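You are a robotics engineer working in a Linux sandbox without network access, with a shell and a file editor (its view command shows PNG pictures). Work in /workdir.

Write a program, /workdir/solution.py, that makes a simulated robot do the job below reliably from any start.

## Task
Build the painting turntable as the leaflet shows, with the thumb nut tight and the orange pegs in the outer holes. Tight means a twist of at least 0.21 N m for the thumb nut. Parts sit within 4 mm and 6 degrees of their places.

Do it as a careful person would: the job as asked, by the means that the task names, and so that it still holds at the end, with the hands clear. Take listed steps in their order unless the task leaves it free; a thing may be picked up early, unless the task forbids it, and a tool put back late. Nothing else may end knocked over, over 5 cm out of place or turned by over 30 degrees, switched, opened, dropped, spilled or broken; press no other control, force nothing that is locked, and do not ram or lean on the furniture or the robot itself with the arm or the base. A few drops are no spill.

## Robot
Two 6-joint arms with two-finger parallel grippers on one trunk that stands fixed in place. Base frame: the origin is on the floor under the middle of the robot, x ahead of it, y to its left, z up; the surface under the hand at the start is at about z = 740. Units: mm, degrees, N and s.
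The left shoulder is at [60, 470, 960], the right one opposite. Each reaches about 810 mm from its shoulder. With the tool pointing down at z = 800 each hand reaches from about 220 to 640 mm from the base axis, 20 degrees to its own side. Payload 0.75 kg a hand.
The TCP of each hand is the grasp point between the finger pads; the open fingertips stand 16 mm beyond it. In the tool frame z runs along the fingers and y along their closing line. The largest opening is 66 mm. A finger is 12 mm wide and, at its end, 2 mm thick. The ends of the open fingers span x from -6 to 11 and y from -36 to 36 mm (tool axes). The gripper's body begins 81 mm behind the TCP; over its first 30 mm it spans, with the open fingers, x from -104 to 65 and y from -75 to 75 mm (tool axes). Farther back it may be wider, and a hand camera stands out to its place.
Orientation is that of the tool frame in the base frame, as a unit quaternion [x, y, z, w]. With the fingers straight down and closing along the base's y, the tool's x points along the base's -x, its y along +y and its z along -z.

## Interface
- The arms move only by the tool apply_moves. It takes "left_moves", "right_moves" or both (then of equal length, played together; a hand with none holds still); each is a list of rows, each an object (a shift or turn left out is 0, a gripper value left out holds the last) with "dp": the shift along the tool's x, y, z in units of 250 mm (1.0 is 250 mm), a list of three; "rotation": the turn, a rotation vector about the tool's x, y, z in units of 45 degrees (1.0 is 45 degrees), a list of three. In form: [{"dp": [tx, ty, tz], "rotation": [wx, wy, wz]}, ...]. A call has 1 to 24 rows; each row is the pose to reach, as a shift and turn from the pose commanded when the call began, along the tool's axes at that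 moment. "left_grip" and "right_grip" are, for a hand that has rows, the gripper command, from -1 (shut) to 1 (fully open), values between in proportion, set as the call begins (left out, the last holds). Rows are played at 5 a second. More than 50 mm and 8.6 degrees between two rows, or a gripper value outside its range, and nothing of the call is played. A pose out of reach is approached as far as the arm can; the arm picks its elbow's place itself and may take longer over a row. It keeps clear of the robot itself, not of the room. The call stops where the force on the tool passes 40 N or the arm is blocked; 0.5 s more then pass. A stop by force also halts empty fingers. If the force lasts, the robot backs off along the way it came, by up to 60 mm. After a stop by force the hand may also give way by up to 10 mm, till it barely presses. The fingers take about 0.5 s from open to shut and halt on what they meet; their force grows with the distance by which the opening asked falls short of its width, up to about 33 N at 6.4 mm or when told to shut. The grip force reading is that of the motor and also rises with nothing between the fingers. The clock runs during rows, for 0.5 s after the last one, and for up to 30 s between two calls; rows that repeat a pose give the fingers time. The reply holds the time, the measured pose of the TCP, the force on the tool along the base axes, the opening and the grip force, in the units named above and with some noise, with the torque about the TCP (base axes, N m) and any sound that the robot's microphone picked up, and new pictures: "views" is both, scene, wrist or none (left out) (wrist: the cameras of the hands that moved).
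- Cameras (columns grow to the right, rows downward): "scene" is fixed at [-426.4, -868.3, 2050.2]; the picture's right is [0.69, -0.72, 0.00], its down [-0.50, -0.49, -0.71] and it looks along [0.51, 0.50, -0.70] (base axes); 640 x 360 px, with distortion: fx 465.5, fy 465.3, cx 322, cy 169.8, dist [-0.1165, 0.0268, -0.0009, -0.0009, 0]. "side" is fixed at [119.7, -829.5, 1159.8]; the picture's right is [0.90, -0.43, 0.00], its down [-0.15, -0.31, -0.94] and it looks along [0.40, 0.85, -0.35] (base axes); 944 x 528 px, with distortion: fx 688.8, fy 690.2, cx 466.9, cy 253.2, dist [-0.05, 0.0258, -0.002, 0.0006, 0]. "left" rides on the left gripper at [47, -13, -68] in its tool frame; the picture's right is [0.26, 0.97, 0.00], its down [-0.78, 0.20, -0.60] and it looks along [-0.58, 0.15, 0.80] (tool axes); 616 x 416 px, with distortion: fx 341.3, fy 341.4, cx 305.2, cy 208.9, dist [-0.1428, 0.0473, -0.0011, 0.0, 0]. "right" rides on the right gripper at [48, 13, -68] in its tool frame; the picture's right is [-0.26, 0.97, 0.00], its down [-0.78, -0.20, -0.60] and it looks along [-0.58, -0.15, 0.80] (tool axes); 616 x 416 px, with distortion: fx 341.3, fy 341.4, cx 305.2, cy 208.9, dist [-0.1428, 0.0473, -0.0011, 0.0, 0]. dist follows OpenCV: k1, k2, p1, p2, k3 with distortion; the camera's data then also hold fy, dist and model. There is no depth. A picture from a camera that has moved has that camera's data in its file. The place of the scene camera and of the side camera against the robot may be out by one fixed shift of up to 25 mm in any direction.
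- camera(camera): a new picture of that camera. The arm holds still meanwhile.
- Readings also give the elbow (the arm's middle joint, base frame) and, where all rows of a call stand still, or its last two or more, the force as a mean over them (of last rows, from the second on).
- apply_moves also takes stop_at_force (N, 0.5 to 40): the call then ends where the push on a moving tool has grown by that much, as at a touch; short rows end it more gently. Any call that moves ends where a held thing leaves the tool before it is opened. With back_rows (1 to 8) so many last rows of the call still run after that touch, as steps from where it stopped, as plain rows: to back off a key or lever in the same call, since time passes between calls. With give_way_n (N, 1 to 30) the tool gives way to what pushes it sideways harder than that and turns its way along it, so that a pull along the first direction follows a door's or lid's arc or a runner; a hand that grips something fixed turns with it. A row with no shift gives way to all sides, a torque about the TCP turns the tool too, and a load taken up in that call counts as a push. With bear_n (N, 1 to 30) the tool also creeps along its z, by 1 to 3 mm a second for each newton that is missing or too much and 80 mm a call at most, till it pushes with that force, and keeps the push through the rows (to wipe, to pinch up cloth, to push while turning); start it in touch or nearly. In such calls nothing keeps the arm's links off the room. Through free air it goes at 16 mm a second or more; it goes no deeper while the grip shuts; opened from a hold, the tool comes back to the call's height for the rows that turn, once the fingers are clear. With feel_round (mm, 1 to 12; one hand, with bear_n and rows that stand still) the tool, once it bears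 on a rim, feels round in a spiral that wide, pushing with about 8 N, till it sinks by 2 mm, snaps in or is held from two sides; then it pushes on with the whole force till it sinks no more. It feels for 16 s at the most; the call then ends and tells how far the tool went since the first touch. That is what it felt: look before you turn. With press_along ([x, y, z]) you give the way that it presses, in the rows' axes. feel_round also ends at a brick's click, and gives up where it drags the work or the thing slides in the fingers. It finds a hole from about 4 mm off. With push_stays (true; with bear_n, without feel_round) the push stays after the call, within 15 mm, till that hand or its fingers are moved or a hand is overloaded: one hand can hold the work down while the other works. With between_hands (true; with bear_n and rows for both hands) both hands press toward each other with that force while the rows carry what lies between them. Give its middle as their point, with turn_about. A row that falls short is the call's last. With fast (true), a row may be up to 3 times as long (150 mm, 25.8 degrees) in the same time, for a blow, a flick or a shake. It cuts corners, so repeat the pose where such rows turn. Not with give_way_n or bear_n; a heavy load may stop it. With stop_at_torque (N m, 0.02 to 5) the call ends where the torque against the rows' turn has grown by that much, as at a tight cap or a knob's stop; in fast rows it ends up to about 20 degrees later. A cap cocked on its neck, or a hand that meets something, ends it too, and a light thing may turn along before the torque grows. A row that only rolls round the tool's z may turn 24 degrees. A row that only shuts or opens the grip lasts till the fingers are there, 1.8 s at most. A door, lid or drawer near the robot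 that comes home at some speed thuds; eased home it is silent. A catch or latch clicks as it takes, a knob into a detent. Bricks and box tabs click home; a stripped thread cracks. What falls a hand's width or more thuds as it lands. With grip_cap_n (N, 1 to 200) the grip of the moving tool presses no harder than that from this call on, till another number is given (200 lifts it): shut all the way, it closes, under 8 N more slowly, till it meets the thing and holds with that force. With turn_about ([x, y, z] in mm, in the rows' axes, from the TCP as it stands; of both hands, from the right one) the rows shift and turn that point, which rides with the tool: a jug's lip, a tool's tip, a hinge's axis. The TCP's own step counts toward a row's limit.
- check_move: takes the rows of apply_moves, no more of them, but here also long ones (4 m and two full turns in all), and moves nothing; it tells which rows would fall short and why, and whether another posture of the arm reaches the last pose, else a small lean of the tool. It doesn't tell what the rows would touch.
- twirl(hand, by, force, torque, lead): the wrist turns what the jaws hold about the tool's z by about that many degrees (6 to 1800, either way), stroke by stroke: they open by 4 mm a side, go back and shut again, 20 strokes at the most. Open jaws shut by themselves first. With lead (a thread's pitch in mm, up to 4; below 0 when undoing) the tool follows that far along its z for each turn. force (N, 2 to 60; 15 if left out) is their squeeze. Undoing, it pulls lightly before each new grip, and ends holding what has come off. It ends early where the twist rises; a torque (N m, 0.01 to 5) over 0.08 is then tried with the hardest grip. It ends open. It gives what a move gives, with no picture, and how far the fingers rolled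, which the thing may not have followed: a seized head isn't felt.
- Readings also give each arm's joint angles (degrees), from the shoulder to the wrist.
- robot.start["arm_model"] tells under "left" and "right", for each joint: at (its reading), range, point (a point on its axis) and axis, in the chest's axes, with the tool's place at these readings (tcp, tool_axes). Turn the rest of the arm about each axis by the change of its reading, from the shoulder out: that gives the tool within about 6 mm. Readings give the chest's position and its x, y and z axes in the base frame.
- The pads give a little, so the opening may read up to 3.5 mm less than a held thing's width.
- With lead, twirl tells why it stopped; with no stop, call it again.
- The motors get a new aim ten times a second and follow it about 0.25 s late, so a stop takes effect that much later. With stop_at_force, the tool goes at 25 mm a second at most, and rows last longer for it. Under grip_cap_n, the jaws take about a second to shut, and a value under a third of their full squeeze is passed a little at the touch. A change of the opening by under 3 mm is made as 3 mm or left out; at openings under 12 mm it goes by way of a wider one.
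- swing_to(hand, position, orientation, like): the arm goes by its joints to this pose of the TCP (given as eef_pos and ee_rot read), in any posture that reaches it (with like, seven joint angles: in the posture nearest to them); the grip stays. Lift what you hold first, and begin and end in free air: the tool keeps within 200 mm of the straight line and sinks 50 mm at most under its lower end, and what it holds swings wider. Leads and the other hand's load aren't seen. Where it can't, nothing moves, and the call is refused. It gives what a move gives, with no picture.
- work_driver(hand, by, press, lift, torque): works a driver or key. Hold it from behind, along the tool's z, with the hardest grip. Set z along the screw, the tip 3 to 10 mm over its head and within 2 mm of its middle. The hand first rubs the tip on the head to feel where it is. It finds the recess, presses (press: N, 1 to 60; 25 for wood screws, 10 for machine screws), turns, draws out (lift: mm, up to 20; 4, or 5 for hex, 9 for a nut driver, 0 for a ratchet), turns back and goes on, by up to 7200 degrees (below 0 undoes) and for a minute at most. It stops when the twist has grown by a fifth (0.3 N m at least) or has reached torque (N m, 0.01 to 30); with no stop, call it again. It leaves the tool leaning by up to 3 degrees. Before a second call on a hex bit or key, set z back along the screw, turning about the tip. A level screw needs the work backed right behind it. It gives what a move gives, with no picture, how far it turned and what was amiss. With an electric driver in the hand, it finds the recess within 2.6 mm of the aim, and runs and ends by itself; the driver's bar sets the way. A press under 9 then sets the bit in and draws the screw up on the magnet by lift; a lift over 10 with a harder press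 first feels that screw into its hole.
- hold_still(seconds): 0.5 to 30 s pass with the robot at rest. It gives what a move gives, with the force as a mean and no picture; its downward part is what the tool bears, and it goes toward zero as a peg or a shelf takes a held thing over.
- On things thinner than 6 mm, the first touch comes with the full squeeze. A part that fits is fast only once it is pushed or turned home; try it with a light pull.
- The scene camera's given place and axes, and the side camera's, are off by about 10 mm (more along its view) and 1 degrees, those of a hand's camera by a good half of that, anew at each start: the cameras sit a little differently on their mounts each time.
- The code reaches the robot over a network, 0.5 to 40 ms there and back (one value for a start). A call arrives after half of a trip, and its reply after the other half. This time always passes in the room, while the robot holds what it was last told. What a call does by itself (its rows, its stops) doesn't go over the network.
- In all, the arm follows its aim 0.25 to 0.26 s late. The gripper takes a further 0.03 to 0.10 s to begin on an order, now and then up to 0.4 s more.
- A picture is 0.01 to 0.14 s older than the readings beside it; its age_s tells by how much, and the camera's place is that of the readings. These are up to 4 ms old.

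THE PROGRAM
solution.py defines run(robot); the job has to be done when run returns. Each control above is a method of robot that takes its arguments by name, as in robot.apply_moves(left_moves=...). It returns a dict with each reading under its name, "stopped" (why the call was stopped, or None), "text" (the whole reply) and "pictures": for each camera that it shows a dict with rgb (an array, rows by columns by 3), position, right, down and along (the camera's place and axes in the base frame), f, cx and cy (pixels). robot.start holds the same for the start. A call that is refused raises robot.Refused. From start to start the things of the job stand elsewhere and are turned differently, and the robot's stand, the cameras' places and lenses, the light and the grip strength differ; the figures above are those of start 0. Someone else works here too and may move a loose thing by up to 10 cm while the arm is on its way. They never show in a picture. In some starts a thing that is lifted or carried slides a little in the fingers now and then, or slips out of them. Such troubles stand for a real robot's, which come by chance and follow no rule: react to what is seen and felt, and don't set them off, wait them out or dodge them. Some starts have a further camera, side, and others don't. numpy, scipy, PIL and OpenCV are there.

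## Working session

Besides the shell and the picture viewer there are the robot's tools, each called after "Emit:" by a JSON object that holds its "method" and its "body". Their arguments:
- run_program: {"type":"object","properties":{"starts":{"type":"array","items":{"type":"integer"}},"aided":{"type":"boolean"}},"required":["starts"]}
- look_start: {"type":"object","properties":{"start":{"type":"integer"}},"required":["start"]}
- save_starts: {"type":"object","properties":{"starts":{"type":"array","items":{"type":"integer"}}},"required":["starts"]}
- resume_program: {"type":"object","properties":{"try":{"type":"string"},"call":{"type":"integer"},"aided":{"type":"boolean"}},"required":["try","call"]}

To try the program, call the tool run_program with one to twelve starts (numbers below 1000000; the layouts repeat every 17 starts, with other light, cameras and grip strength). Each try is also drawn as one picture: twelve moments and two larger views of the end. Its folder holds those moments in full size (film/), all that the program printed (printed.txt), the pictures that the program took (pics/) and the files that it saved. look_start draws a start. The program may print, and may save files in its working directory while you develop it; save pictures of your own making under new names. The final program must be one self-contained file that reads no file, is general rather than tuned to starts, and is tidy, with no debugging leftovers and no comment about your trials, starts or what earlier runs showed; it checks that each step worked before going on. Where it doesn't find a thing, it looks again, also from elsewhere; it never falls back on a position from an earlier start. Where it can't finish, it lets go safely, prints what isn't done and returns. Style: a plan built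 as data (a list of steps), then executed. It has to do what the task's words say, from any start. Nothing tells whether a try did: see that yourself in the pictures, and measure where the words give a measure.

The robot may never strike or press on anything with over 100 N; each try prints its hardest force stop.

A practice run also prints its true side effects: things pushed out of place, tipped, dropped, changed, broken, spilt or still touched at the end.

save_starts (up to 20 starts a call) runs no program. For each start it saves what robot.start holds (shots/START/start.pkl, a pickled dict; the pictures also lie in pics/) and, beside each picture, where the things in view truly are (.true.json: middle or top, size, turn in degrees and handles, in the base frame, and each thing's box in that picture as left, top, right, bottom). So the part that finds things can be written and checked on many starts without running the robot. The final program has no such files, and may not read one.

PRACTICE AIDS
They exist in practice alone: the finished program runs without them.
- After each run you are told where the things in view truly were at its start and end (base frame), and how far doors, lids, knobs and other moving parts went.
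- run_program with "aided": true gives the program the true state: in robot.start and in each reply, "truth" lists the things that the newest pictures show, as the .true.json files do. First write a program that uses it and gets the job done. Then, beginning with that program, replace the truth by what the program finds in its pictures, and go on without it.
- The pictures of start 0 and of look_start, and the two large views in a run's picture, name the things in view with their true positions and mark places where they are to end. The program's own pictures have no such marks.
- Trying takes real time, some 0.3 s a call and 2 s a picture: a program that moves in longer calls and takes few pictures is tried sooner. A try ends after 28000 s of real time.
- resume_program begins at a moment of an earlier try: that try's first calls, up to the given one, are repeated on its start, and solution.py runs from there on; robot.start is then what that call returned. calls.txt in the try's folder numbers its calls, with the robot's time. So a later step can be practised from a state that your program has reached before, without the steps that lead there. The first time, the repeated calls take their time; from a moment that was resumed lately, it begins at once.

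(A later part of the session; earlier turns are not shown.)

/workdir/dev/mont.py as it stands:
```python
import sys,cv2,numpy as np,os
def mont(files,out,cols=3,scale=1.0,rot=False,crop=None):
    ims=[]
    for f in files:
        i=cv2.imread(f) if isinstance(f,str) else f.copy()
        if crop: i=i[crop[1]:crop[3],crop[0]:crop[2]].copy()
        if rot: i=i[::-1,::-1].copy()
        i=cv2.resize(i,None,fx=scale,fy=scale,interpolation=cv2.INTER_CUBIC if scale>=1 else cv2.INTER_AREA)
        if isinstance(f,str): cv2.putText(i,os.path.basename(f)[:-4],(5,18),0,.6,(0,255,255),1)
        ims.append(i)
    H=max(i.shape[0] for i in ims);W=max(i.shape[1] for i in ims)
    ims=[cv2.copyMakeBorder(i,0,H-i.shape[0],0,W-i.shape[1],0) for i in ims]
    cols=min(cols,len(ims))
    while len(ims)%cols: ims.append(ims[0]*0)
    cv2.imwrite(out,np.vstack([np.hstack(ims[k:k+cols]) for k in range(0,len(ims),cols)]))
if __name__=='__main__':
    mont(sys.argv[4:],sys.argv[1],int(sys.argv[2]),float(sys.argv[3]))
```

```bash
cd /workdir && cat src/g_handling.py; sed -n 1,62p src/f_finding.py
```

```text
# ---------------------------------------------------------------- handling things

PINCH = np.array([3.2, 0.0, 13.0])
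TILTS = (0, 12, -12, 24, -24, 36, -36, 44, -44, 49, -49, -53, -57, -62)
LYING_TILTS = tuple(sign * tilt for tilt in range(42, 155, 14) for sign in (1, -1))
HOVER = 50.0
SURVEY = {'right': [(320, -40), (330, -260), (330, -470), (560, -480), (720, -440), (720, -240), (540, -260)],
          'left': [(680, 250), (700, 400), (560, 320), (430, 390), (430, 200)]}


def hold_at(spot, tilt):
    """The tool's pose in a part's axes, with its lowest corner at the spot's height."""
    rise = 2.8 * np.cos(np.radians(tilt)) + 5.0 * abs(np.sin(np.radians(tilt)))
    return spot @ shift(z=rise) @ turn('y', tilt) @ DOWN @ shift(*-PINCH)


def view_pose(arm, point, azimuth, slant, distance, roll, pitch=0.0):
    """The tool's pose from which the camera sees a point, pitch degrees away from the fingers."""
    camera = (shift(*point) @ turn('z', -arm.sign * azimuth) @ turn('y', -slant) @ DOWN
              @ turn('z', 90 - arm.sign * roll) @ shift(z=-distance) @ turn('x', -pitch))
    return camera @ inv(arm.mount)


@dataclass
class Load:
    thing: Thing
    pose: np.ndarray   # in the tool's axes
    meant: np.ndarray  # the same, as it was planned
    width: float       # the opening that was read when it was taken


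@dataclass
class Grasp:
    cost: float
    tool: np.ndarray
    width: float
    opening: float


class Hands:
    """Moves the arms clear of things, and takes and sets down parts."""

    def __init__(self, robot):
        self.arms = {side: Arm(robot, side) for side in ('right', 'left')}
        self.bench = Bench()

    def other(self, arm):
        return self.arms['left' if arm.side == 'right' else 'right']

    # -- getting about

    def bodies(self, arm, pose):
        """The hand and its load at a pose."""
        loads = [Thing(arm.load.thing.shape, pose @ arm.load.pose)] if arm.load else []
        return [Thing(arm.hand, pose)] + loads

    def hiding(self, arm, *without):
        """All that can hide the given things from a camera while this arm is at work."""
        held = [arm.load.thing] if arm.load else []
        bodies = self.bodies(arm, arm.pose)[:1 if set(held) & set(without) else 2]
        return np.vstack([self.bench.solids(*held, *without)] + [body.shape.solids_at(body.pose) for body in bodies])

    def room(self, arm, pose, further=()):
        """How near the hand and its load come to anything at this pose."""
        other = self.other(arm)
        without = [hand.load.thing for hand in (arm, other) if hand.load]
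        further = [*self.bodies(other, other.pose), *further]
        return min(min(self.bench.clearance(body.shape, body.pose, without, further),
                       put(body.pose, body.shape.skin)[:, 2].min() - TABLE) for body in self.bodies(arm, pose))

    def raised(self, arm, pose, height):
        """Joint angles above a pose, drawn toward the shoulder as far as the reach needs."""
        lowest = at(pose)[2] - 16
        if arm.load:
            lowest = min(lowest, put(pose @ arm.load.pose, arm.load.thing.shape.skin)[:, 2].min())
        pose = lifted(pose, max(0.0, height - lowest))
        inward = unit((arm.shoulder - at(pose)) * (1, 1, 0))
        for distance in range(0, 200, 8):
            joints = arm.joints_for(shift(*inward * distance) @ pose, slack=4.0)
            if joints is not None:
                return joints
        return arm.joints_for(self.rest_pose(arm))

    def routes(self, arm, pose):
        """Ways to a pose, as joint angles to pass: ever higher ones, then with the hand drawn in."""
        for height in (0, 800, 870, 900, 950):
            yield [self.raised(arm, end, height) for end in (arm.pose, pose)]
        folded = arm.joints_for(self.rest_pose(arm))[1:]
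        for height in (900, 0):
            first, last = [self.raised(arm, end, height) for end in (arm.pose, pose)]
            yield [first, np.r_[first[0], folded], np.r_[last[0], folded], last]

    def travel(self, arm, pose):
        """Goes to a pose by the first way that keeps well clear of everything."""
        goal, ends = arm.needed(pose), np.array([at(arm.pose), at(pose)])
        enough = min(25.0, 0.85 * self.room(arm, arm.pose), 0.85 * self.room(arm, pose))

        def spare(joints, pace):
            tool = arm.pose_at(joints)
            under_way = pace > 20 and norm(ends - at(tool), axis=1).min() > 60
            return self.room(arm, tool) - (25.0 if under_way else enough)

        best = -np.inf, None
        for route in self.routes(arm, pose):
            legs = list(zip([arm.joints] + route, route + [goal], [20.0] + [42.0] * (len(route) - 1) + [20.0]))
            legs = [leg for leg in legs if np.abs(leg[1] - leg[0]).max() > 0.05] or legs[-1:]
            least = min(spare(joints, pace) for start, end, pace in legs for joints in arm.rows_to(start, end, 25.0))
            best = max(best, (least, legs), key=lambda entry: entry[0])
            if least >= 0:
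                break
        note('  travel', arm.side, len(best[1]), round(best[0], 1), round(enough, 1))  # dbg
        if best[0] < -20:
            raise Trouble('there is no free way for the %s hand' % arm.side)
        arm.follow([leg[1] for leg in best[1]], [leg[2] for leg in best[1]])
        arm.free_height = at(pose)[2]

    def rest_pose(self, arm):
        point = np.array([250, arm.sign * 440, 1020])
        return shift(*point) @ turn('z', bearing_of(point - arm.shoulder)) @ DOWN

    def park(self, arm):
        if not arm.station and norm(at(arm.pose) - at(self.rest_pose(arm))) > 30:
            self.travel(arm, self.rest_pose(arm))

    def use(self, side):
        arm = self.arms[side]
        self.park(self.other(arm))
        return arm

    def stay(self, arm):
        """The hand remains where it is, as a thing that the other must keep clear of."""
        arm.station = Thing(arm.hand, arm.pose)
        self.bench.things.append(arm.station)

    def dismiss(self, arm):
        if arm.station:
            self.bench.things.remove(arm.station)
        arm.station = None

    def suits(self, arm, pose):
        return arm.at_ease(pose) and self.room(arm, pose) > 20

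    def views_of(self, arm, point, distance):
        """Reachable poses from which to look at a point, each from another side."""
        radial = -arm.sign * bearing_of(point - arm.shoulder)
        for swing, least, roll in ((0, 0, 150), (50, 25, 60), (-50, 25, 150), (0, 35, 0), (110, 20, -90)):
            for slant in range(least, 61, 5):
                pose = view_pose(arm, point, radial + swing, slant, distance, roll)
                if self.suits(arm, pose):
                    yield pose
                    break

    def lookout(self, arm, tool, clear):
        """A pose a little back from a grasp, with a good view of it."""
        pose = lifted(tool, clear + 5) @ shift(z=-25)
        return pose if arm.at_ease(pose) and self.room(arm, pose) > 10 else lifted(tool, HOVER)

    def look_from(self, arm, pose):
        self.travel(arm, pose)
        return arm.look()

    # -- choosing grasps

    def rate(self, arm, tool, width, without, rise=HOVER):
        """The cost of opening or shutting the fingers at this pose, and the best opening."""
        joints = [arm.joints_for(lifted(tool, height), slack=-2.0) for height in (0, rise)]
        if joints[0] is None or joints[1] is None or abs(tool[2, 1]) > 0.3:
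            return None
        if np.abs(joints[1] - joints[0]).max() > 40:
            return None
        strain = ((max(0, 56 - joints[1][2]) / 9) ** 2 + max(0, 40 - min(joints[0][4], joints[1][4])) / 6
                  + 2 * max(0, joints[0][1] - 65) + abs(joints[0][5]) / 400)
        best = None
        for spare in (22, 12):
            opening = min(round(width + spare), round(WIDEST))
            hand = hand_shape(opening)
            gap = min(self.bench.clearance(hand, lifted(tool, height), without) for height in (4, 20, rise))
            gap = min(gap, put(tool, hand.skin[hand.skin[:, 2] < -10])[:, 2].min() - TABLE + 1)
            cost = strain + 25 / max(gap, 0.1) + 10 / spare
            if gap > 2.0 and (best is None or cost < best.cost):
                best = Grasp(cost, tool, width, opening)
            if gap > 8:
                break
        return best

    def cheapest(self, arm, tools, width, without, rise=HOVER):
        rated = [self.rate(arm, tool, width, without, rise) for tool in tools]
        return min(filter(None, rated), key=lambda grasp: grasp.cost, default=None)

    def choose_grasp(self, arm, thing, places, tilts=TILTS, rise=HOVER, grips=None):
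        """The best way to take a thing so that it can be let go at one of the places."""
        best = None
        for tilt, (width, spot) in itertools.product(tilts, grips or thing.kind.grips):
            hold = hold_at(spot, tilt)
            if (best and abs(tilt) / 8 + 3 > best.cost) or (places[0] @ hold)[2, 2] > 0:
                continue
            take = self.cheapest(arm, [thing.pose @ same @ hold for same in thing.kind.alike], width, (thing,))
            leave = take and self.cheapest(arm, [place @ hold for place in places], width, (thing,), rise)
            if leave:
                take.cost += leave.cost + (abs(tilt) + abs(spot[0, 3])) / 8
                if best is None or take.cost < best.cost:
                    best = take
        return best

    # -- finding things

    def missing(self, side):
        return [kind for kind in KINDS.values() if kind.side == side
                and sum(thing.shape is kind.shape for thing in self.bench.things) < kind.count]

    def survey(self, arm):
        """Looks the arm's side of the table over until all its parts are known."""
        pictures = []
        for sweep in range(3):
            for x, y in SURVEY[arm.side]:
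                views = list(self.views_of(arm, np.array([x, y, TABLE + 10]), 340))
                if views:
                    pictures.append(self.look_from(arm, views[sweep % len(views)]))
            for kinds in (KINDS.values(), [*KINDS.values(), *FALLEN]):
                doubtful = [spot for kind in kinds if KINDS[kind.shape] in self.missing(arm.side)
                            for spot in find(kind, pictures, self.bench)[:2]]
                if not self.missing(arm.side):
                    return
                for spot in doubtful:
                    for pose in list(self.views_of(arm, spot, 200))[sweep:sweep + 2]:
                        pictures.append(self.look_from(arm, pose))
            pictures = pictures[-10:]
        note('missing', [kind.shape.name for kind in self.missing(arm.side)])  # dbg

    def see_again(self, thing, pictures, half, yaws=AS_IS):
        """Measures a resting thing anew; False if it is not there."""
        others = self.bench.solids(thing)
        fit = examine(thing.shape, [thing.pose @ yaw for yaw in yaws], pictures, others, half)
        note('  see', thing.shape.name, fit, 'moved', (at(fit.pose) - at(thing.pose)).round(1))  # dbg
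        snap('see ' + thing.shape.name, pictures[-1], [(thing.shape, fit.pose)], others)  # dbg
        if fit.sure(0.15):
            thing.pose = fit.pose
        return fit.sure(0.15)

    def lose(self, thing):
        """Forgets where a part was and gives up the present try."""
        self.bench.things.remove(thing)
        raise Trouble('the %s was not where it had been' % thing.shape.name)

    # -- taking and letting go

    def take(self, arm, thing, places, *how):
        """Takes a part in a way that lets it be brought to one of the places."""
        for _ in range(3):
            grasp = self.choose_grasp(arm, thing, places, *how)
            if grasp is None:
                raise Trouble('there is no way to take the %s' % thing.shape.name)
            hold, before = inv(thing.pose) @ grasp.tool, thing.pose
            note('  grasp', thing.shape.name, thing.pose, 'tool', grasp.tool, 'cost', grasp.cost, 'opening', grasp.opening)  # dbg
            clear = thing.shape.points_at(thing.pose)[:, 2].max() - put(grasp.tool, PINCH)[2] + 8
            arm.grip(grasp.opening + 20)
            pictures = [self.look_from(arm, self.lookout(arm, grasp.tool, clear))]
            if not self.see_again(thing, pictures, 10):
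                self.lose(thing)
            if norm(at(thing.pose) - at(before)) < 8:
                break
        arm.settle(lifted(thing.pose @ hold, clear), 1.0)
        if not self.see_again(thing, pictures + [arm.look()], 4):
            self.lose(thing)
        arm.grip(grasp.opening)
        arm.peck(thing.pose @ hold, clear - 8)
        error = step_of(inv(arm.pose) @ thing.pose @ hold)
        arm.grip(0)
        note('  shut', arm.width, arm.reply[arm.side + '_gripper_force'], 'error', error)  # dbg
        if not 0.65 * grasp.width - 1 < arm.width < grasp.width + 2.5:
            self.let_go(arm, grasp.opening)
            self.lose(thing)
        arm.load = Load(thing, motion(error * (1, 0, 1, 0, 1, 0)) @ inv(hold), inv(hold), arm.width)
        self.rise(arm, 40)
        self.see_load(arm, [arm.look()])

    def rise(self, arm, height):
        """Goes straight up, as far as the arm reaches."""
        start = arm.pose
        arm.goal = arm.joints.copy()
        for number, step in enumerate(np.linspace(8, height, max(0, int(np.ceil((height - 8) / 18))) + 1)):
            if arm.joints_for(lifted(start, step), slack=1.5) is not None:
                arm.steer(lifted(start, step), 0.3 if number else 0.0)

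    def see_load(self, arm, pictures):
        """Measures how the part sits between the fingers, where it may slide and swing."""
        load, shape, tool = arm.load, arm.load.thing.shape, pictures[0].tool
        pivot, pose = tool @ shift(*PINCH), tool @ load.pose
        views, doubt = [(picture, shape) for picture in pictures], [1.5, 0.3, 1.0, 0.5, 2, 0.5]
        others = self.hiding(arm, load.thing) if pictures[1:] else NO_SOLIDS

        def search(start, jumps, steps, fineness):
            poses = [pivot @ motion(jump) @ inv(pivot) @ start for jump in jumps]
            poses = [start] + [held for held in poses if shape.gap_to(put(inv(held), [at(pivot)])) < 5]
            return seek(shape, poses, pictures, steps, fineness, others, pivot)[0]

        def fit_near(start):
            found = search(start, grid(ry=(18, 6)), grid(x=(6, 1), z=(8, 1), ry=(3, 1.5)), 1.0)
            return refine(views, found, doubt, others, pivot, 1.0)

        fit, slid = refine(views, pose, doubt, others, pivot, 1.2), fit_near(pose)
        note('  load', shape.name, fit, 'change', step_of(inv(pivot) @ fit.pose @ inv(pose) @ pivot), 'or', slid.match, step_of(inv(pivot) @ slid.pose @ inv(pose) @ pivot).round(1), 'width', arm.width)  # dbg
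        if 1 - slid.match + 0.01 * lean_of(inv(pose) @ slid.pose) < 0.8 * (1 - fit.match):
            fit = slid
        if fit.match < 0.72:
            slid = fit_near(search(tool @ load.meant, grid(x=(30, 10), z=(30, 10), ry=(40, 10)),
                                   grid(x=(6, 2), z=(6, 2), ry=(5, 2.5)), 2.0))
            note('  wide', slid, step_of(inv(pivot) @ slid.pose @ inv(pose) @ pivot).round(1), 'TAKEN' if slid.good(max(0.7, fit.match + 0.2), 0.7 * fit.seen, 0.0) else '')  # dbg
            if slid.good(max(0.7, fit.match + 0.2), 0.7 * fit.seen, 0.0):
                fit = slid
        snap('load ' + shape.name, pictures[-1], [(shape, fit.pose)], others)  # dbg
        if fit.sure(0.05):
            load.pose = inv(tool) @ fit.pose

    def let_go(self, arm, opening):
        """Opens the fingers and draws them straight up."""
        if arm.load:
            arm.load.thing.pose = arm.pose @ arm.load.pose
        arm.load = None
        arm.grip(opening)
        self.rise(arm, 40)

    def best_place(self, arm, places, rise=HOVER):
        """Of these poses for the load, the one that the hand has most room for."""
        thing = arm.load.thing
        grasp = self.cheapest(arm, [place @ inv(arm.load.pose) for place in places], arm.load.width, (thing,), rise)
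        if grasp is None:
            raise Trouble('the %s cannot be brought to its place' % thing.shape.name)
        return grasp.tool @ arm.load.pose, grasp.opening

    def set_down(self, arm, places):
        place, opening = self.best_place(arm, places)
        tool, thing = place @ inv(arm.load.pose), arm.load.thing
        mouth = SLOT_DEPTH if thing.shape is PANEL else 0.0
        self.travel(arm, lifted(tool, mouth + 25))
        arm.settle(lifted(tool, mouth + 7), 0.6 if mouth else 1.2)
        arm.peck(lifted(tool, -2), mouth + 5)
        self.let_go(arm, opening)
        thing.pose = place
        self.see_again(thing, [arm.look()], 6, POSTS.stances if thing.shape is POST else AS_IS)


# ---------------------------------------------------------------- the parts

def turns(period, step):
    return [turn('z', angle) for angle in np.arange(0, period, step)]


@dataclass(eq=False)
class Kind:
    """How parts of one kind are found and held."""
    shape: Shape
    count: int
    side: str          # the arm on whose side they lie
    top: float         # the height at which their colour shows from above
    patch: tuple       # the length and width of that patch
    stances: list      # the ways in which one may rest on the table under the patch
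    alike: list = ()   # the turns after which it is the same
    grips: list = ()   # its width between the fingers, and where their tips come down to, facing along y
    far_grips: list = ()   # further ones, good enough to draw it nearer
    holes: tuple = ()  # where along its x it can be raked nearer with the fingertips
    feet: tuple = ((0, 0, 0),)   # the points that must enter its seat


AS_IS = [np.eye(4)]
ROUND = turns(360, 15)
FLIPPED = shift(z=ARM_HEIGHT) @ turn('x', 180)
PEG_LYING = shift(z=8.9) @ turn('y', 98.5) @ shift(z=-PEG_HEIGHT / 2)
POST_LYING = shift(z=10) @ turn('y', 90) @ shift(z=-POST_HEIGHT / 2)

STRIPS = Kind(STRIP, 1, 'right', STRIP_HEIGHT, (190, 40), AS_IS)
CROSS_ARMS = Kind(CROSS_ARM, 2, 'right', ARM_HEIGHT, (170, 22), AS_IS + [FLIPPED], turns(360, 180),
                  [(ARM_WIDTH, side @ shift(-34, 0, 2.5)) for side in AS_IS + [FLIPPED]],
                  [(ARM_WIDTH, side @ shift(-60, 0, 2.5)) for side in AS_IS + [FLIPPED]], (-OUTER_HOLE, OUTER_HOLE))
HUBS = Kind(HUB, 1, 'right', HUB_BODY, (58, 58), turns(90, 10), turns(360, 90),
            [(58, yaw @ shift(z=10)) for yaw in turns(90, 15)],
            [(8, yaw @ shift(z=HUB_BODY + 10)) for yaw in turns(90, 15)])
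BEARINGS = Kind(BEARING, 1, 'right', 9, (25, 25), AS_IS, ROUND, [(30, shift(z=1.5))], holes=(0,))
NUTS = Kind(NUT, 1, 'right', NUT_HEIGHT, (31, 31), turns(30, 10), turns(360, 30),
            [(NUT_WIDTH, shift(-TIP[0], 0, 4))],
            [(NUT_WIDTH, yaw @ shift(-6, 0, 8)) for yaw in turns(30, 10)], (0,))
PEGS = Kind(PEG, 4, 'right', 20, (18, 18), AS_IS + [shift(z=7)] + [yaw @ PEG_LYING for yaw in turns(360, 20)],
            ROUND, [(13, shift(z=PEG_COLLAR + 4.5))],
            [(PEG_HEIGHT, shift(3, 0, PEG_HEIGHT / 2) @ turn('y', -90) @ turn('z', yaw)) for yaw in (90, -90)])
PANELS = Kind(PANEL, 4, 'left', RACK_FLOOR + PANEL_HEIGHT, (188, 5), [shift(z=RACK_FLOOR)], turns(360, 180),
              [(3, shift(x, 0, PANEL_HEIGHT - 22)) for x in (0, -25)], feet=((-92, 0, 0), (92, 0, 0)))
POSTS = Kind(POST, 4, 'left', POST_HEIGHT, (20, 20), turns(90, 10), turns(360, 90),
             [(20, shift(z=POST_HEIGHT - 25))],
             [(20 * np.abs(yaw[0]).sum(), yaw @ shift(z=POST_HEIGHT - 15)) for yaw in turns(90, 15)])
KINDS = {kind.shape: kind for kind in (STRIPS, CROSS_ARMS, HUBS, BEARINGS, NUTS, PEGS, PANELS, POSTS)}
TURNING = (HUB, CROSS_ARM, NUT, PEG)

# How parts may come to rest after a fall: a post on its side, the others on the base or on the cross.
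LEDGES = [(BASE_HEIGHT, (CROSS_ARMS, BEARINGS, NUTS, PEGS)),
          (BASE_HEIGHT + BEARING_HEIGHT + HUB_BODY + ARM_HEIGHT, (NUTS, PEGS))]
FALLEN = [replace(POSTS, top=20, patch=(POST_HEIGHT, 20), stances=[POST_LYING])]
FALLEN += [replace(kind, top=kind.top + height, stances=[lifted(pose, height) for pose in kind.stances])
           for height, kinds in LEDGES for kind in kinds]


@dataclass(eq=False)
class Thing:
```

```bash
cd /workdir && cat src/i_fitting.py
```

```text
# ---------------------------------------------------------------- building

TRIES = 5
HELD_YAW = 104.0
HOPS = [(*(0.8 * np.sqrt(n) * np.array([np.cos(2.4 * n), np.sin(2.4 * n)])), 0) for n in range(10)]
STANDING = [1.5, 1.5, 0.6, 0.2, 0.2, 0.4]
SWINGING = [2.0, 2.0, 0.6, 0.3, 0.3, 2.0]
SEATED = [1.5, 1.5, 2.0, 2.0, 2.0, 3.0]
SNUG, FIRM, TIGHT = 0.07, 0.24, 0.28    # N m on the nut
NUT_GRIP = 8.0    # how far above the cross the fingertips turn it


@dataclass(eq=False)
class Seat:
    """Where a part belongs."""
    part: Shape
    host: tuple        # the kind of part that takes it, and which one of those
    pose: np.ndarray   # in the host's axes
    mouth: float       # how far above its place it begins to enter
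    tilts: tuple = TILTS
    push: float = 10.0  # how far beyond its place the hand aims, to push it home


class Builder(Preparer):
    """Fits the parts."""

    watch = None   # while one camera watches the other hand: the correction of its pose

    def host_of(self, seat):
        return self.bench.fitted(seat.host[0])[seat.host[1]]

    def posts_of(self, seat):
        point = put(self.bench.base.pose, at(seat.pose))
        return sorted(self.bench.fitted(POST), key=lambda post: norm(at(post.pose) - point))[:2]

    def place_of(self, seat):
        place = self.host_of(seat).pose @ seat.pose
        if seat.part is HUB:
            place = shift(*at(place)) @ turn('z', HELD_YAW)
        if seat.part is PANEL:
            a, b = [put(inv(place) @ post.pose, UP * POST_HEIGHT) * (1, 1, 0) for post in self.posts_of(seat)]
            place = place @ shift(*(a + b) / 2) @ turn('z', wrap(bearing_of(b - a), 180))
        return place

    def fetch(self, arm, seat):
        """Takes a part for a seat, by way of a free spot if need be."""
        place = self.place_of(seat)
        task = [place @ same for same in KINDS[seat.part].alike], seat.tilts, seat.mouth + 22
        for _ in range(5):
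            things = [thing for thing in self.bench.loose(seat.part) if thing.pose[2, 2] * place[2, 2] > -0.5]
            things.sort(key=lambda thing: norm(at(thing.pose) - arm.shoulder))
            for thing in things:
                if self.choose_grasp(arm, thing, *task):
                    return self.take(arm, thing, *task)
            if not things or seat.part is PANEL:    # a panel does not stand outside its rack
                break
            spots = self.free_places(arm, things[0])[::2]
            spots = [spot for spot in spots if self.choose_grasp(arm, Thing(seat.part, spot), *task)]
            if not spots:
                break
            self.move_aside(arm, things[0], spots)
        raise Trouble('no %s is at hand' % seat.part.name)

    # -- measuring the load and its seat

    def offset_of(self, things, picture, others, place, offset=np.eye(4), half=4.0, doubt=STANDING):
        """How far things seem shifted in a picture, near a place."""
        host, pivot = joined(things), shift(*at(place))
        pose = offset @ host.pose
        if half:
            steps = grid(x=(half, 1), y=(half, 1), rz=(doubt[5] // 1.5 * 1.5, 1.5))
            pose, _ = seek(host.shape, [pose], [picture], steps, 1.0, others, pivot)
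        fit = refine([(picture, host.shape)], pose, doubt, others, pivot, 2.0, offset @ host.pose)
        note('  host', picture.arm.side, things[0].shape.name, fit, 'change', step_of(inv(pivot) @ fit.pose @ inv(host.pose) @ pivot))  # dbg
        snap('host ' + things[0].shape.name, picture, [(host.shape, fit.pose)], others)  # dbg
        if half and fit.seen > 0.05 and fit.match < 0.4:
            raise Trouble('the %s is not where it was' % things[0].shape.name)
        return fit.pose @ inv(host.pose) if fit.good(0.45, 0.04, 0.2) else offset

    def landmarks(self, seat):
        return [self.host_of(seat)] if seat.part is PEG else self.bench.standing()

    def see_host(self, arm, seat, picture):
        """Measures what the load goes onto; returns how far the seat seems out of its place."""
        marks, turning = self.landmarks(seat), self.bench.turning()
        if seat.part is PEG:
            if picture.arm is not arm:
                self.see_cross(picture, 8, self.hiding(arm, *turning))
            return self.offset_of(marks, picture, self.hiding(arm, *marks), self.place_of(seat), doubt=SWINGING)
        offset = self.offset_of(marks, picture, self.hiding(arm, *marks), self.place_of(seat))
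        if seat.host[0] is HUB and self.bench.fitted(CROSS_ARM):
            others = self.hiding(arm, *turning)
            self.see_cross(picture, 8, others, offset)
            offset = self.offset_of(turning, picture, others, self.place_of(seat), offset, 0.0)
        return offset

    def start_watch(self, holder, seat, place):
        """A camera judges the depth of its own hand's load badly, so the other one watches."""
        arm, load, marks = self.other(holder), holder.load, joined(self.landmarks(seat))
        arm.grip(WIDEST)
        picture, lowered = arm.look(), place @ inv(load.pose)
        scenes = [(marks.shape, marks.pose, self.hiding(holder, *self.landmarks(seat)))]
        scenes += [(seat.part, tool @ load.pose, np.r_[self.bench.solids(load.thing), holder.hand.solids_at(tool)])
                   for tool in (holder.pose, lowered)]

        def worth(tool):
            picture.pose = tool @ arm.mount
            return min(Sight(picture, shape, pose, others).sharpness(pose, holder.pose)
                       for shape, pose, others in scenes)

        point = at(place) + UP * (seat.mouth + 10)
        views = [view_pose(arm, point, azimuth, slant, distance, 0, 16) for azimuth in range(15, 166, 15)
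                 for slant in (68, 56, 44) for distance in (170, 220, 280)]
        views = [tool for tool in views
                 if arm.at_ease(tool) and self.room(arm, tool, self.bodies(holder, lowered)) > 28]
        if not views:
            raise Trouble('there is no view of the %s' % seat.part.name)
        self.travel(arm, max(views, key=worth))
        note('  watch', arm.pose, worth(arm.pose), len(views))  # dbg
        self.watch = np.eye(4)

    def watched(self, arm):
        """The other camera's picture, set to agree with this arm's; none if it does not watch."""
        if self.watch is None:
            return []
        picture = self.other(arm).look()
        picture.pose = self.watch @ picture.pose
        return [picture]

    def line_up(self, arm, seat, same):
        """Measures the load and its seat; returns the pose that the load must get."""
        pictures = [arm.look()] + ([] if self.watch is None else [self.other(arm).look()])
        offsets = [self.see_host(arm, seat, picture) for picture in pictures[::-1]]
        if pictures[1:]:
            self.watch = offsets[1] @ inv(offsets[0])
            pictures[1].pose = self.watch @ pictures[1].pose
        self.see_load(arm, pictures)
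        return offsets[-1] @ self.place_of(seat) @ same

    def peg_is_in(self, arm, seat):
        """The cross dips under a peg that has missed its hole, so its height there tells too little."""
        picture, bar, place = self.watched(arm)[0], self.host_of(seat), self.place_of(seat)
        middle = shift(*at(self.bench.fitted(HUB)[0].pose)) @ turn('z', bearing_of(at(place) - at(bar.pose)))
        dips = [middle @ turn('y', angle) @ inv(middle) for angle in np.arange(0, 9, 1.5)]
        shape, others = joined([bar]).shape, self.hiding(arm, bar)
        pose, _ = seek(shape, [dip @ bar.pose for dip in dips], [picture],
                       grid(x=(3, 1), y=(3, 1), rz=(3, 1)), 1.0, others, middle)
        fit = refine([(picture, shape)], pose, SEATED, others, place, 1.5)
        place, others = fit.pose @ seat.pose, self.hiding(arm, arm.load.thing, bar)
        pose, _ = seek(PEG, [lifted(place, height) for height in range(0, 13, 3)], [picture],
                       grid(x=(2, 1), y=(2, 1), z=(1.5, 0.75)), 1.0, others)
        note('  peg in?', fit, 'peg', put(inv(place), at(pose)))  # dbg
        snap('peg in', picture, [(shape, fit.pose), (PEG, pose)], others)  # dbg
        return fit.good(0.5, 0.1) and at(pose)[2] - at(place)[2] < 5

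    # -- putting the load in

    def misfit(self, arm, place):
        """How far the feet of the load are from their places."""
        feet = arm.load.thing.kind.feet
        return put(arm.pose @ arm.load.pose, feet) - put(place, feet)

    def height(self, arm, place):
        return self.misfit(arm, place)[:, 2].max()

    def enter(self, arm, seat, place):
        """Leads the load into the mouth of its seat."""
        tool, feet = place @ inv(arm.load.pose), put(arm.load.pose, KINDS[seat.part].feet)
        arm.settle(lifted(tool, seat.mouth + 6), 0.5, feet)
        start = self.height(arm, place)
        note('  above', arm.miss(tool, feet).round(1).tolist())  # dbg
        arm.sink(tool, np.linspace(start, seat.mouth - 8, 5))
        if self.height(arm, place) > seat.mouth - 5 and arm.force[2] < 6:
            arm.sink(tool, np.linspace(seat.mouth - 8, seat.mouth - 12, 3))
        self.see_load(arm, [arm.look()] + self.watched(arm))
        note('  entered to', self.height(arm, place), 'of', seat.mouth, inv(place) @ arm.pose @ arm.load.pose, arm.force)  # dbg
        return self.height(arm, place) < seat.mouth - 4.5 and norm(self.misfit(arm, place).mean(0)[:2]) < 4.5

    def lower(self, arm, seat, place):
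        """Pushes the load down until it goes no further; tells whether it is then home."""
        tool, aim = place @ inv(arm.load.pose), self.height(arm, place) - 3
        arm.dip(lifted(tool, aim))
        while aim > -seat.push and self.height(arm, place) < aim + (6 if arm.force[2] > 4 else 14):
            step = np.clip(aim / 2, 4, 18)
            arm.sink(tool, np.linspace(aim, aim - step, 4))
            aim -= step
        self.see_load(arm, [arm.look()] + self.watched(arm))
        left = self.height(arm, place)
        note('  lowered to', left, 'aim', aim, inv(place) @ arm.pose @ arm.load.pose, arm.force)  # dbg
        arm.sink(tool, np.linspace(aim, left - 1, 3))
        return -12 < left < 2.5 and (seat.part is not PEG or self.peg_is_in(arm, seat))

    def insert(self, arm, seat, same):
        self.travel(arm, lifted(self.place_of(seat) @ same @ inv(arm.load.pose), seat.mouth + 20))
        if seat.part in (PEG, POST, PANEL):
            self.start_watch(arm, seat, self.place_of(seat) @ same)
        for hop in HOPS:
            place = shift(*hop) @ self.line_up(arm, seat, same)
            if self.enter(arm, seat, place) and self.lower(arm, seat, place):
                return
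            self.rise(arm, seat.mouth + 22 - self.height(arm, place))
        raise Trouble('the %s does not go in' % seat.part.name)

    def seems_seated(self, thing, picture):
        if thing in self.bench.turning():
            self.see_cross(picture, 8, self.bench.solids(*self.bench.turning()))
        others = self.bench.solids(thing)
        pose, _ = seek(thing.shape, [thing.pose], [picture], grid(x=(3, 1), y=(3, 1)), 1.0, others)
        fit = refine([(picture, thing.shape)], pose, SEATED, others, reach=1.5)
        off = step_of(inv(thing.pose) @ fit.pose)
        note('fitted', thing.shape.name, fit, 'off', off.round(1))  # dbg
        snap('fitted ' + thing.shape.name, picture, [(thing.shape, fit.pose)], others)  # dbg
        return fit.sure(0.1) and np.abs(off[1:3]).max() < 3.5 and norm(off[3:5]) < 5

    def check_seated(self, arm, thing):
        """Looks at a part that has been let go, from further sides if it does not seem right."""
        if not self.seems_seated(thing, arm.look()):
            views = self.views_of(arm, thing.middle, 190)
            if not any(self.seems_seated(thing, self.look_from(arm, pose)) for pose in views):
                self.lose(thing)

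    def fit(self, seat):
        kind = KINDS[seat.part]
        arm = self.use(kind.side)
        self.look_at_work(arm)
        if seat.part is PANEL:
            self.look_at_posts(arm, self.posts_of(seat))
        self.fetch(arm, seat)
        thing = arm.load.thing
        place, opening = self.best_place(arm, [self.place_of(seat) @ same for same in kind.alike], seat.mouth + 22)
        self.insert(arm, seat, inv(self.place_of(seat)) @ place)
        self.watch = None
        with suppress(Trouble):    # the part may have slid deeper into the fingers
            opening = min(opening, self.best_place(arm, [arm.pose @ arm.load.pose], 22)[1])
        self.let_go(arm, opening)
        self.bench.add_fitted(thing, self.place_of(seat))
        self.check_seated(arm, thing)

    # -- the panels

    def look_at_posts(self, arm, posts):
        """Measures how the posts lean in their sockets."""
        for post in posts:
            view = next(self.views_of(arm, put(post.pose, UP * POST_HEIGHT), 160), None)
            if view is None:
                continue
            picture, others, base = self.look_from(arm, view), self.bench.solids(post), self.bench.base
            picture.pose = inv(self.offset_of([base], picture, self.bench.solids(base), post.pose)) @ picture.pose
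            pose, _ = seek(POST, [post.pose], [picture], grid(rx=(3, 0.5), ry=(3, 0.5)), 0.8, others, post.pose)
            fit = refine([(picture, POST)], pose, [0.4, 0.4, 0.5, 2, 2, 2], others, pose, 1.5)
            note('  post', fit, 'top', put(inv(self.bench.base.pose) @ fit.pose, UP * POST_HEIGHT).round(1))  # dbg
            snap('post', picture, [(POST, fit.pose)], others)  # dbg
            if fit.good():
                post.pose = fit.pose

    # -- the cross and its nut

    def turn_cross(self, yaw, within):
        """Turns the cross until one of its arms points this way."""
        arm, upper, axis = self.use('right'), self.bench.fitted(CROSS_ARM)[-1], self.bench.base.pose
        for _ in range(4):
            self.look_at_work(arm)
            angle = wrap(yaw - yaw_of(upper.pose), 90)
            if abs(angle) < within:
                return
            swings = [axis @ turn('z', share * angle) @ inv(axis) for share in np.linspace(0, 1, 5)]
            grasp = self.choose_grasp(arm, upper, [swings[-1] @ upper.pose @ same for same in CROSS_ARMS.alike])
            if grasp is None:
                raise Trouble('there is no way to take hold of the cross')
            tool = lifted(grasp.tool, 3)
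            arm.grip(grasp.opening)
            self.travel(arm, lifted(tool, 45))
            arm.settle(lifted(tool, 25), 1.0)
            arm.peck(tool, 15)
            arm.grip(0)
            for swing in swings[1:]:
                arm.steer(swing @ tool, 0.3)
            self.bench.spin(angle)
            self.let_go(arm, grasp.opening)
        raise Trouble('the cross does not turn')

    def square_cross(self):
        self.turn_cross(yaw_of(self.bench.base.pose), 2.0)

    def hold_cross(self):
        """The left hand takes the end of a cross arm, so that the hub cannot turn."""
        self.turn_cross(HELD_YAW, 4.0)
        arm, hub = self.use('left'), self.bench.fitted(HUB)[0]
        end = hub.pose @ turn('z', 90 * round((HELD_YAW - yaw_of(hub.pose)) / 90)) @ shift(z=HUB_BODY)
        tool = end @ hold_at(shift(74, 0, 0), 60)
        arm.grip(44)
        self.travel(arm, lifted(tool, 47))
        arm.settle(lifted(tool, 24), 1.0)
        arm.peck(tool, 16)
        arm.grip(0)
        note('  holds', arm.width, arm.joints)  # dbg
        if abs(arm.width - ARM_WIDTH) > 4:
            self.let_go(arm, 44)
            raise Trouble('the left hand has missed the cross')
        self.stay(arm)

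    def free_cross(self):
        self.park(self.arms['right'])
        self.dismiss(self.arms['left'])
        self.let_go(self.arms['left'], 44)

    def measure_cross(self):
        """The arms have some play, so each is measured for itself once the nut has clamped them."""
        arm = self.use('right')
        self.look_at_work(arm)
        picture, axis = arm.look(), self.bench.base.pose
        for bar in self.bench.fitted(CROSS_ARM):
            others = self.bench.solids(bar)
            change = self.offset_of([bar], picture, others, bar.pose, doubt=SWINGING)
            bar.pose = axis @ turn('z', yaw_of(change)) @ inv(axis) @ bar.pose

    def stroke_start(self, arm, tools):
        """Of these poses, the one from which the wrist has half a turn clear of the left hand."""
        return min(tools, key=lambda tool: abs(arm.joints_for(tool, slack=200)[5] + 125))

    def cross_at_rest(self, arm):
        """How well the cross is seen lying in its place."""
        turning = self.bench.turning()
        cross, picture, others = joined(turning), arm.look(), self.hiding(arm, *turning)
        pose, _ = seek(cross.shape, [cross.pose], [picture],
                       grid(x=(3, 1), y=(3, 1), z=(2, 1), rz=(2, 1)), 1.0, others)
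        fit = refine([(picture, cross.shape)], pose, SEATED, others, reach=1.5)
        note('    cross', fit, 'known', cross.pose)  # dbg
        snap('cross depth', picture, [(cross.shape, fit.pose)], others)  # dbg
        return fit

    def nut_holds(self, arm):
        """Pulls at the nut, harder by steps: a loose one rises while the cross lies still."""
        first, before = self.cross_at_rest(arm), arm.pose
        for pull in (6, 9, 12):
            arm.steer(before, force=UP * pull)
            note('    pull', pull, arm.miss(before)[2], arm.force)  # dbg
            if arm.miss(before)[2] > 6:
                second = self.cross_at_rest(arm)
                arm.steer(before)
                note('  nut pulled', first, second)  # dbg
                return second.match < 0.75 * first.match or at(second.pose)[2] > at(first.pose)[2] + 2.5
        arm.steer(before)
        return True

    def start_nut(self, seat):
        """Sets the nut on the stud and turns it until a light pull does not lift it."""
        arm = self.use('right')
        self.fetch(arm, seat)
        nut, place = arm.load.thing, self.place_of(seat)
        tools = [place @ same @ inv(arm.load.pose) for same in NUTS.alike]
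        same = inv(place) @ self.stroke_start(arm, tools) @ arm.load.pose
        for hop in HOPS:
            self.travel(arm, lifted(self.place_of(seat) @ same @ inv(arm.load.pose), seat.mouth + 20))
            tool, feet = shift(*hop) @ self.line_up(arm, seat, same) @ inv(arm.load.pose), at(arm.load.pose)
            arm.settle(lifted(tool, seat.mouth + 7), 0.5, feet)
            arm.sink(tool, np.linspace(arm.miss(tool, feet)[2], seat.mouth - 5, 5))
            note('  nut rests', arm.miss(tool, feet))  # dbg
            arm.roll(180)
            if self.nut_holds(arm):
                self.let_go(arm, 44)
                self.bench.add_fitted(nut, self.place_of(seat))
                return
            self.rise(arm, 20)
        raise Trouble('the nut does not take the thread')

    def straddle(self, arm, tool):
        """Brings the open fingers round the nut, clear of the cross; returns the wrist's own friction."""
        arm.grip(44)
        self.travel(arm, lifted(tool, 22))
        for _ in range(10):
            arm.peck(tool @ turn('z', -12), 8)
            friction = np.mean([arm.roll(4) for _ in range(3)])    # the hand sinks as the wrist turns
            arm.learn(0.6)
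            note('    straddle', arm.miss(tool).round(1))  # dbg
            if -3 < arm.miss(tool)[2] < 1.5:
                return friction
        raise Trouble('the hand does not get to the height of the nut')

    def stroke(self, arm, tool):
        """Turns the nut by half a turn, or until it is tight; returns the most twist that it took."""
        friction = self.straddle(arm, tool)
        arm.grip(0)
        if abs(arm.width - NUT_WIDTH) > 4:
            self.lose(self.bench.fitted(NUT)[0])
        turned, twists = 10, [0.0, arm.roll(10) - friction]
        while turned < 180 and np.mean(twists[-2:]) < TIGHT and arm.width > NUT_WIDTH - 3:
            angle = min(180 - turned, 22 if max(twists[-2:]) < SNUG else 5)
            twists.append(arm.roll(angle) - friction)
            note('      . roll', angle, twists[-1], arm.width, arm.joints[5], arm.force, arm.miss(tool, UP * 16).round(1))  # dbg
            turned += angle
        note('  stroke', turned, friction, np.round(twists[1:], 2), arm.width, arm.miss(tool, UP * 16).round(1))  # dbg
        rubbed = arm.miss(tool)[2] < 2 - NUT_GRIP    # a twist from fingertips on the cross does not count
        arm.roll(arm.joints[5] - arm.command[5])
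        arm.grip(44)
        self.rise(arm, 22)
        return 0.0 if rubbed else np.convolve(twists, [0.5, 0.5]).max()

    def nut_is_down(self, arm, nut):
        """Looks from the side whether the nut lies on the cross."""
        cross, others = [thing for thing in self.bench.turning() if thing is not nut], self.bench.solids(nut)
        views = [view_pose(arm, nut.middle, azimuth, 62, 150, 0, 16) for azimuth in (60, 45, 75, 30)]
        arm.grip(WIDEST)
        for view in [view for view in views if self.suits(arm, view)]:
            picture = self.look_from(arm, view)
            seated = self.offset_of(cross, picture, self.bench.solids(*cross), nut.pose, doubt=SEATED) @ nut.pose
            pose, _ = seek(NUT, [lifted(seated, height) for height in range(0, 9, 2)], [picture],
                           grid(x=(1, 0.5), y=(1, 0.5), z=(1, 0.5)), 1.0, others)
            note('  nut gap', put(inv(seated), at(pose)), _)  # dbg
            snap('nut gap', picture, [(NUT, pose)], others)  # dbg
            if put(inv(seated), at(pose))[2] < 1.3:
                return True
        return False

    def tighten_nut(self, seat):
        """A grip that slips before the nut is tight must bring it to firm three times."""
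        if not self.bench.fitted(NUT):
            self.start_nut(seat)
        arm, nut = self.use('right'), self.bench.fitted(NUT)[0]
        hold = hold_at(shift(-TIP[0], 0, NUT_GRIP), 0)
        tool, twists = self.stroke_start(arm, [nut.pose @ same @ hold for same in NUTS.alike]), []
        for _ in range(20):
            twists.append(self.stroke(arm, tool))
            if twists[-1] >= TIGHT or sum(twist >= FIRM for twist in twists) >= 3:
                if self.nut_is_down(arm, nut):
                    return
                raise Trouble('the nut is hard to turn above its seat')
        raise Trouble('the nut does not get tight')

    # -- checking the whole, and troubles

    def inspect(self):
        """Looks the finished turntable over."""
        self.square_cross()
        arm = self.use('right')
        unseen = [thing for shape in (NUT, PEG, POST, PANEL) for thing in self.bench.fitted(shape)]
        for distance in (300, 240):
            for pose in self.views_of(arm, put(self.bench.base.pose, UP * 50), distance):
                picture = self.look_from(arm, pose)
                unseen = [thing for thing in unseen if not self.seems_seated(thing, picture)]
                if not unseen:
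                    return
        raise Trouble('not seen in place: ' + ', '.join(thing.shape.name for thing in unseen))

    def free_hand(self, arm):
        """Backs off and sets down what the hand still holds."""
        with suppress(Trouble):
            arm.relax()
        if arm.load:
            arm.grip(0)
            if arm.width < 0.5 * arm.load.width:
                self.bench.things.remove(arm.load.thing)
                arm.load = None
        if not arm.load:
            arm.grip(arm.width + 14)
        with suppress(Trouble):
            self.rise(arm, arm.free_height - at(arm.pose)[2])
        if arm.load:
            self.park(self.other(arm))
            self.see_load(arm, [arm.look()])
            self.set_down(arm, self.free_places(arm, arm.load.thing))

    def recover(self):
        self.watch = None
        for arm in self.arms.values():
            if not arm.station:
                self.free_hand(arm)
        for side in self.arms:
            if self.bench.loose(RACK) and self.missing(side):
                self.survey(self.use(side))

    def carry_out(self, step):
        """Tries a step until it has worked; False if it never does."""
        name, action, *details = step
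        for attempt in range(TRIES):
            try:
                if attempt:
                    self.recover()
                action(self, *details)
                return True
            except Exception as trouble:    # a Trouble, a refused call or a measurement that makes no sense
                print('Trouble in the step "%s": %s' % (name, trouble))
                note('TROUBLE', name, trouble, __import__('traceback').format_exc(limit=-4))  # dbg
        return False

    def stand_clear(self):
        for arm in self.arms.values():
            self.dismiss(arm)
        for action, arm in itertools.product((self.free_hand, self.park), self.arms.values()):
            try:
                action(arm)
            except Exception as trouble:
                print('The %s hand is not clear: %s' % (arm.side, trouble))
```

```bash
cd /workdir && P=runs/077_start179/pics; python3 dev/mont.py tmp/m179.png 4 0.6 $P/865_right.png $P/871_right.png $P/877_right.png $P/881_right.png $P/889_right.png $P/895_right.png $P/898_right.png $P/906_right.png $P/908_right.png $P/910_right.png $P/912_right.png $P/914_right.png $P/916_right.png $P/918_right.png $P/921_right.png $P/925_right.png $P/929_right.png $P/936_right.png $P/940_right.png $P/944_right.png
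```

```text
(no output)
```

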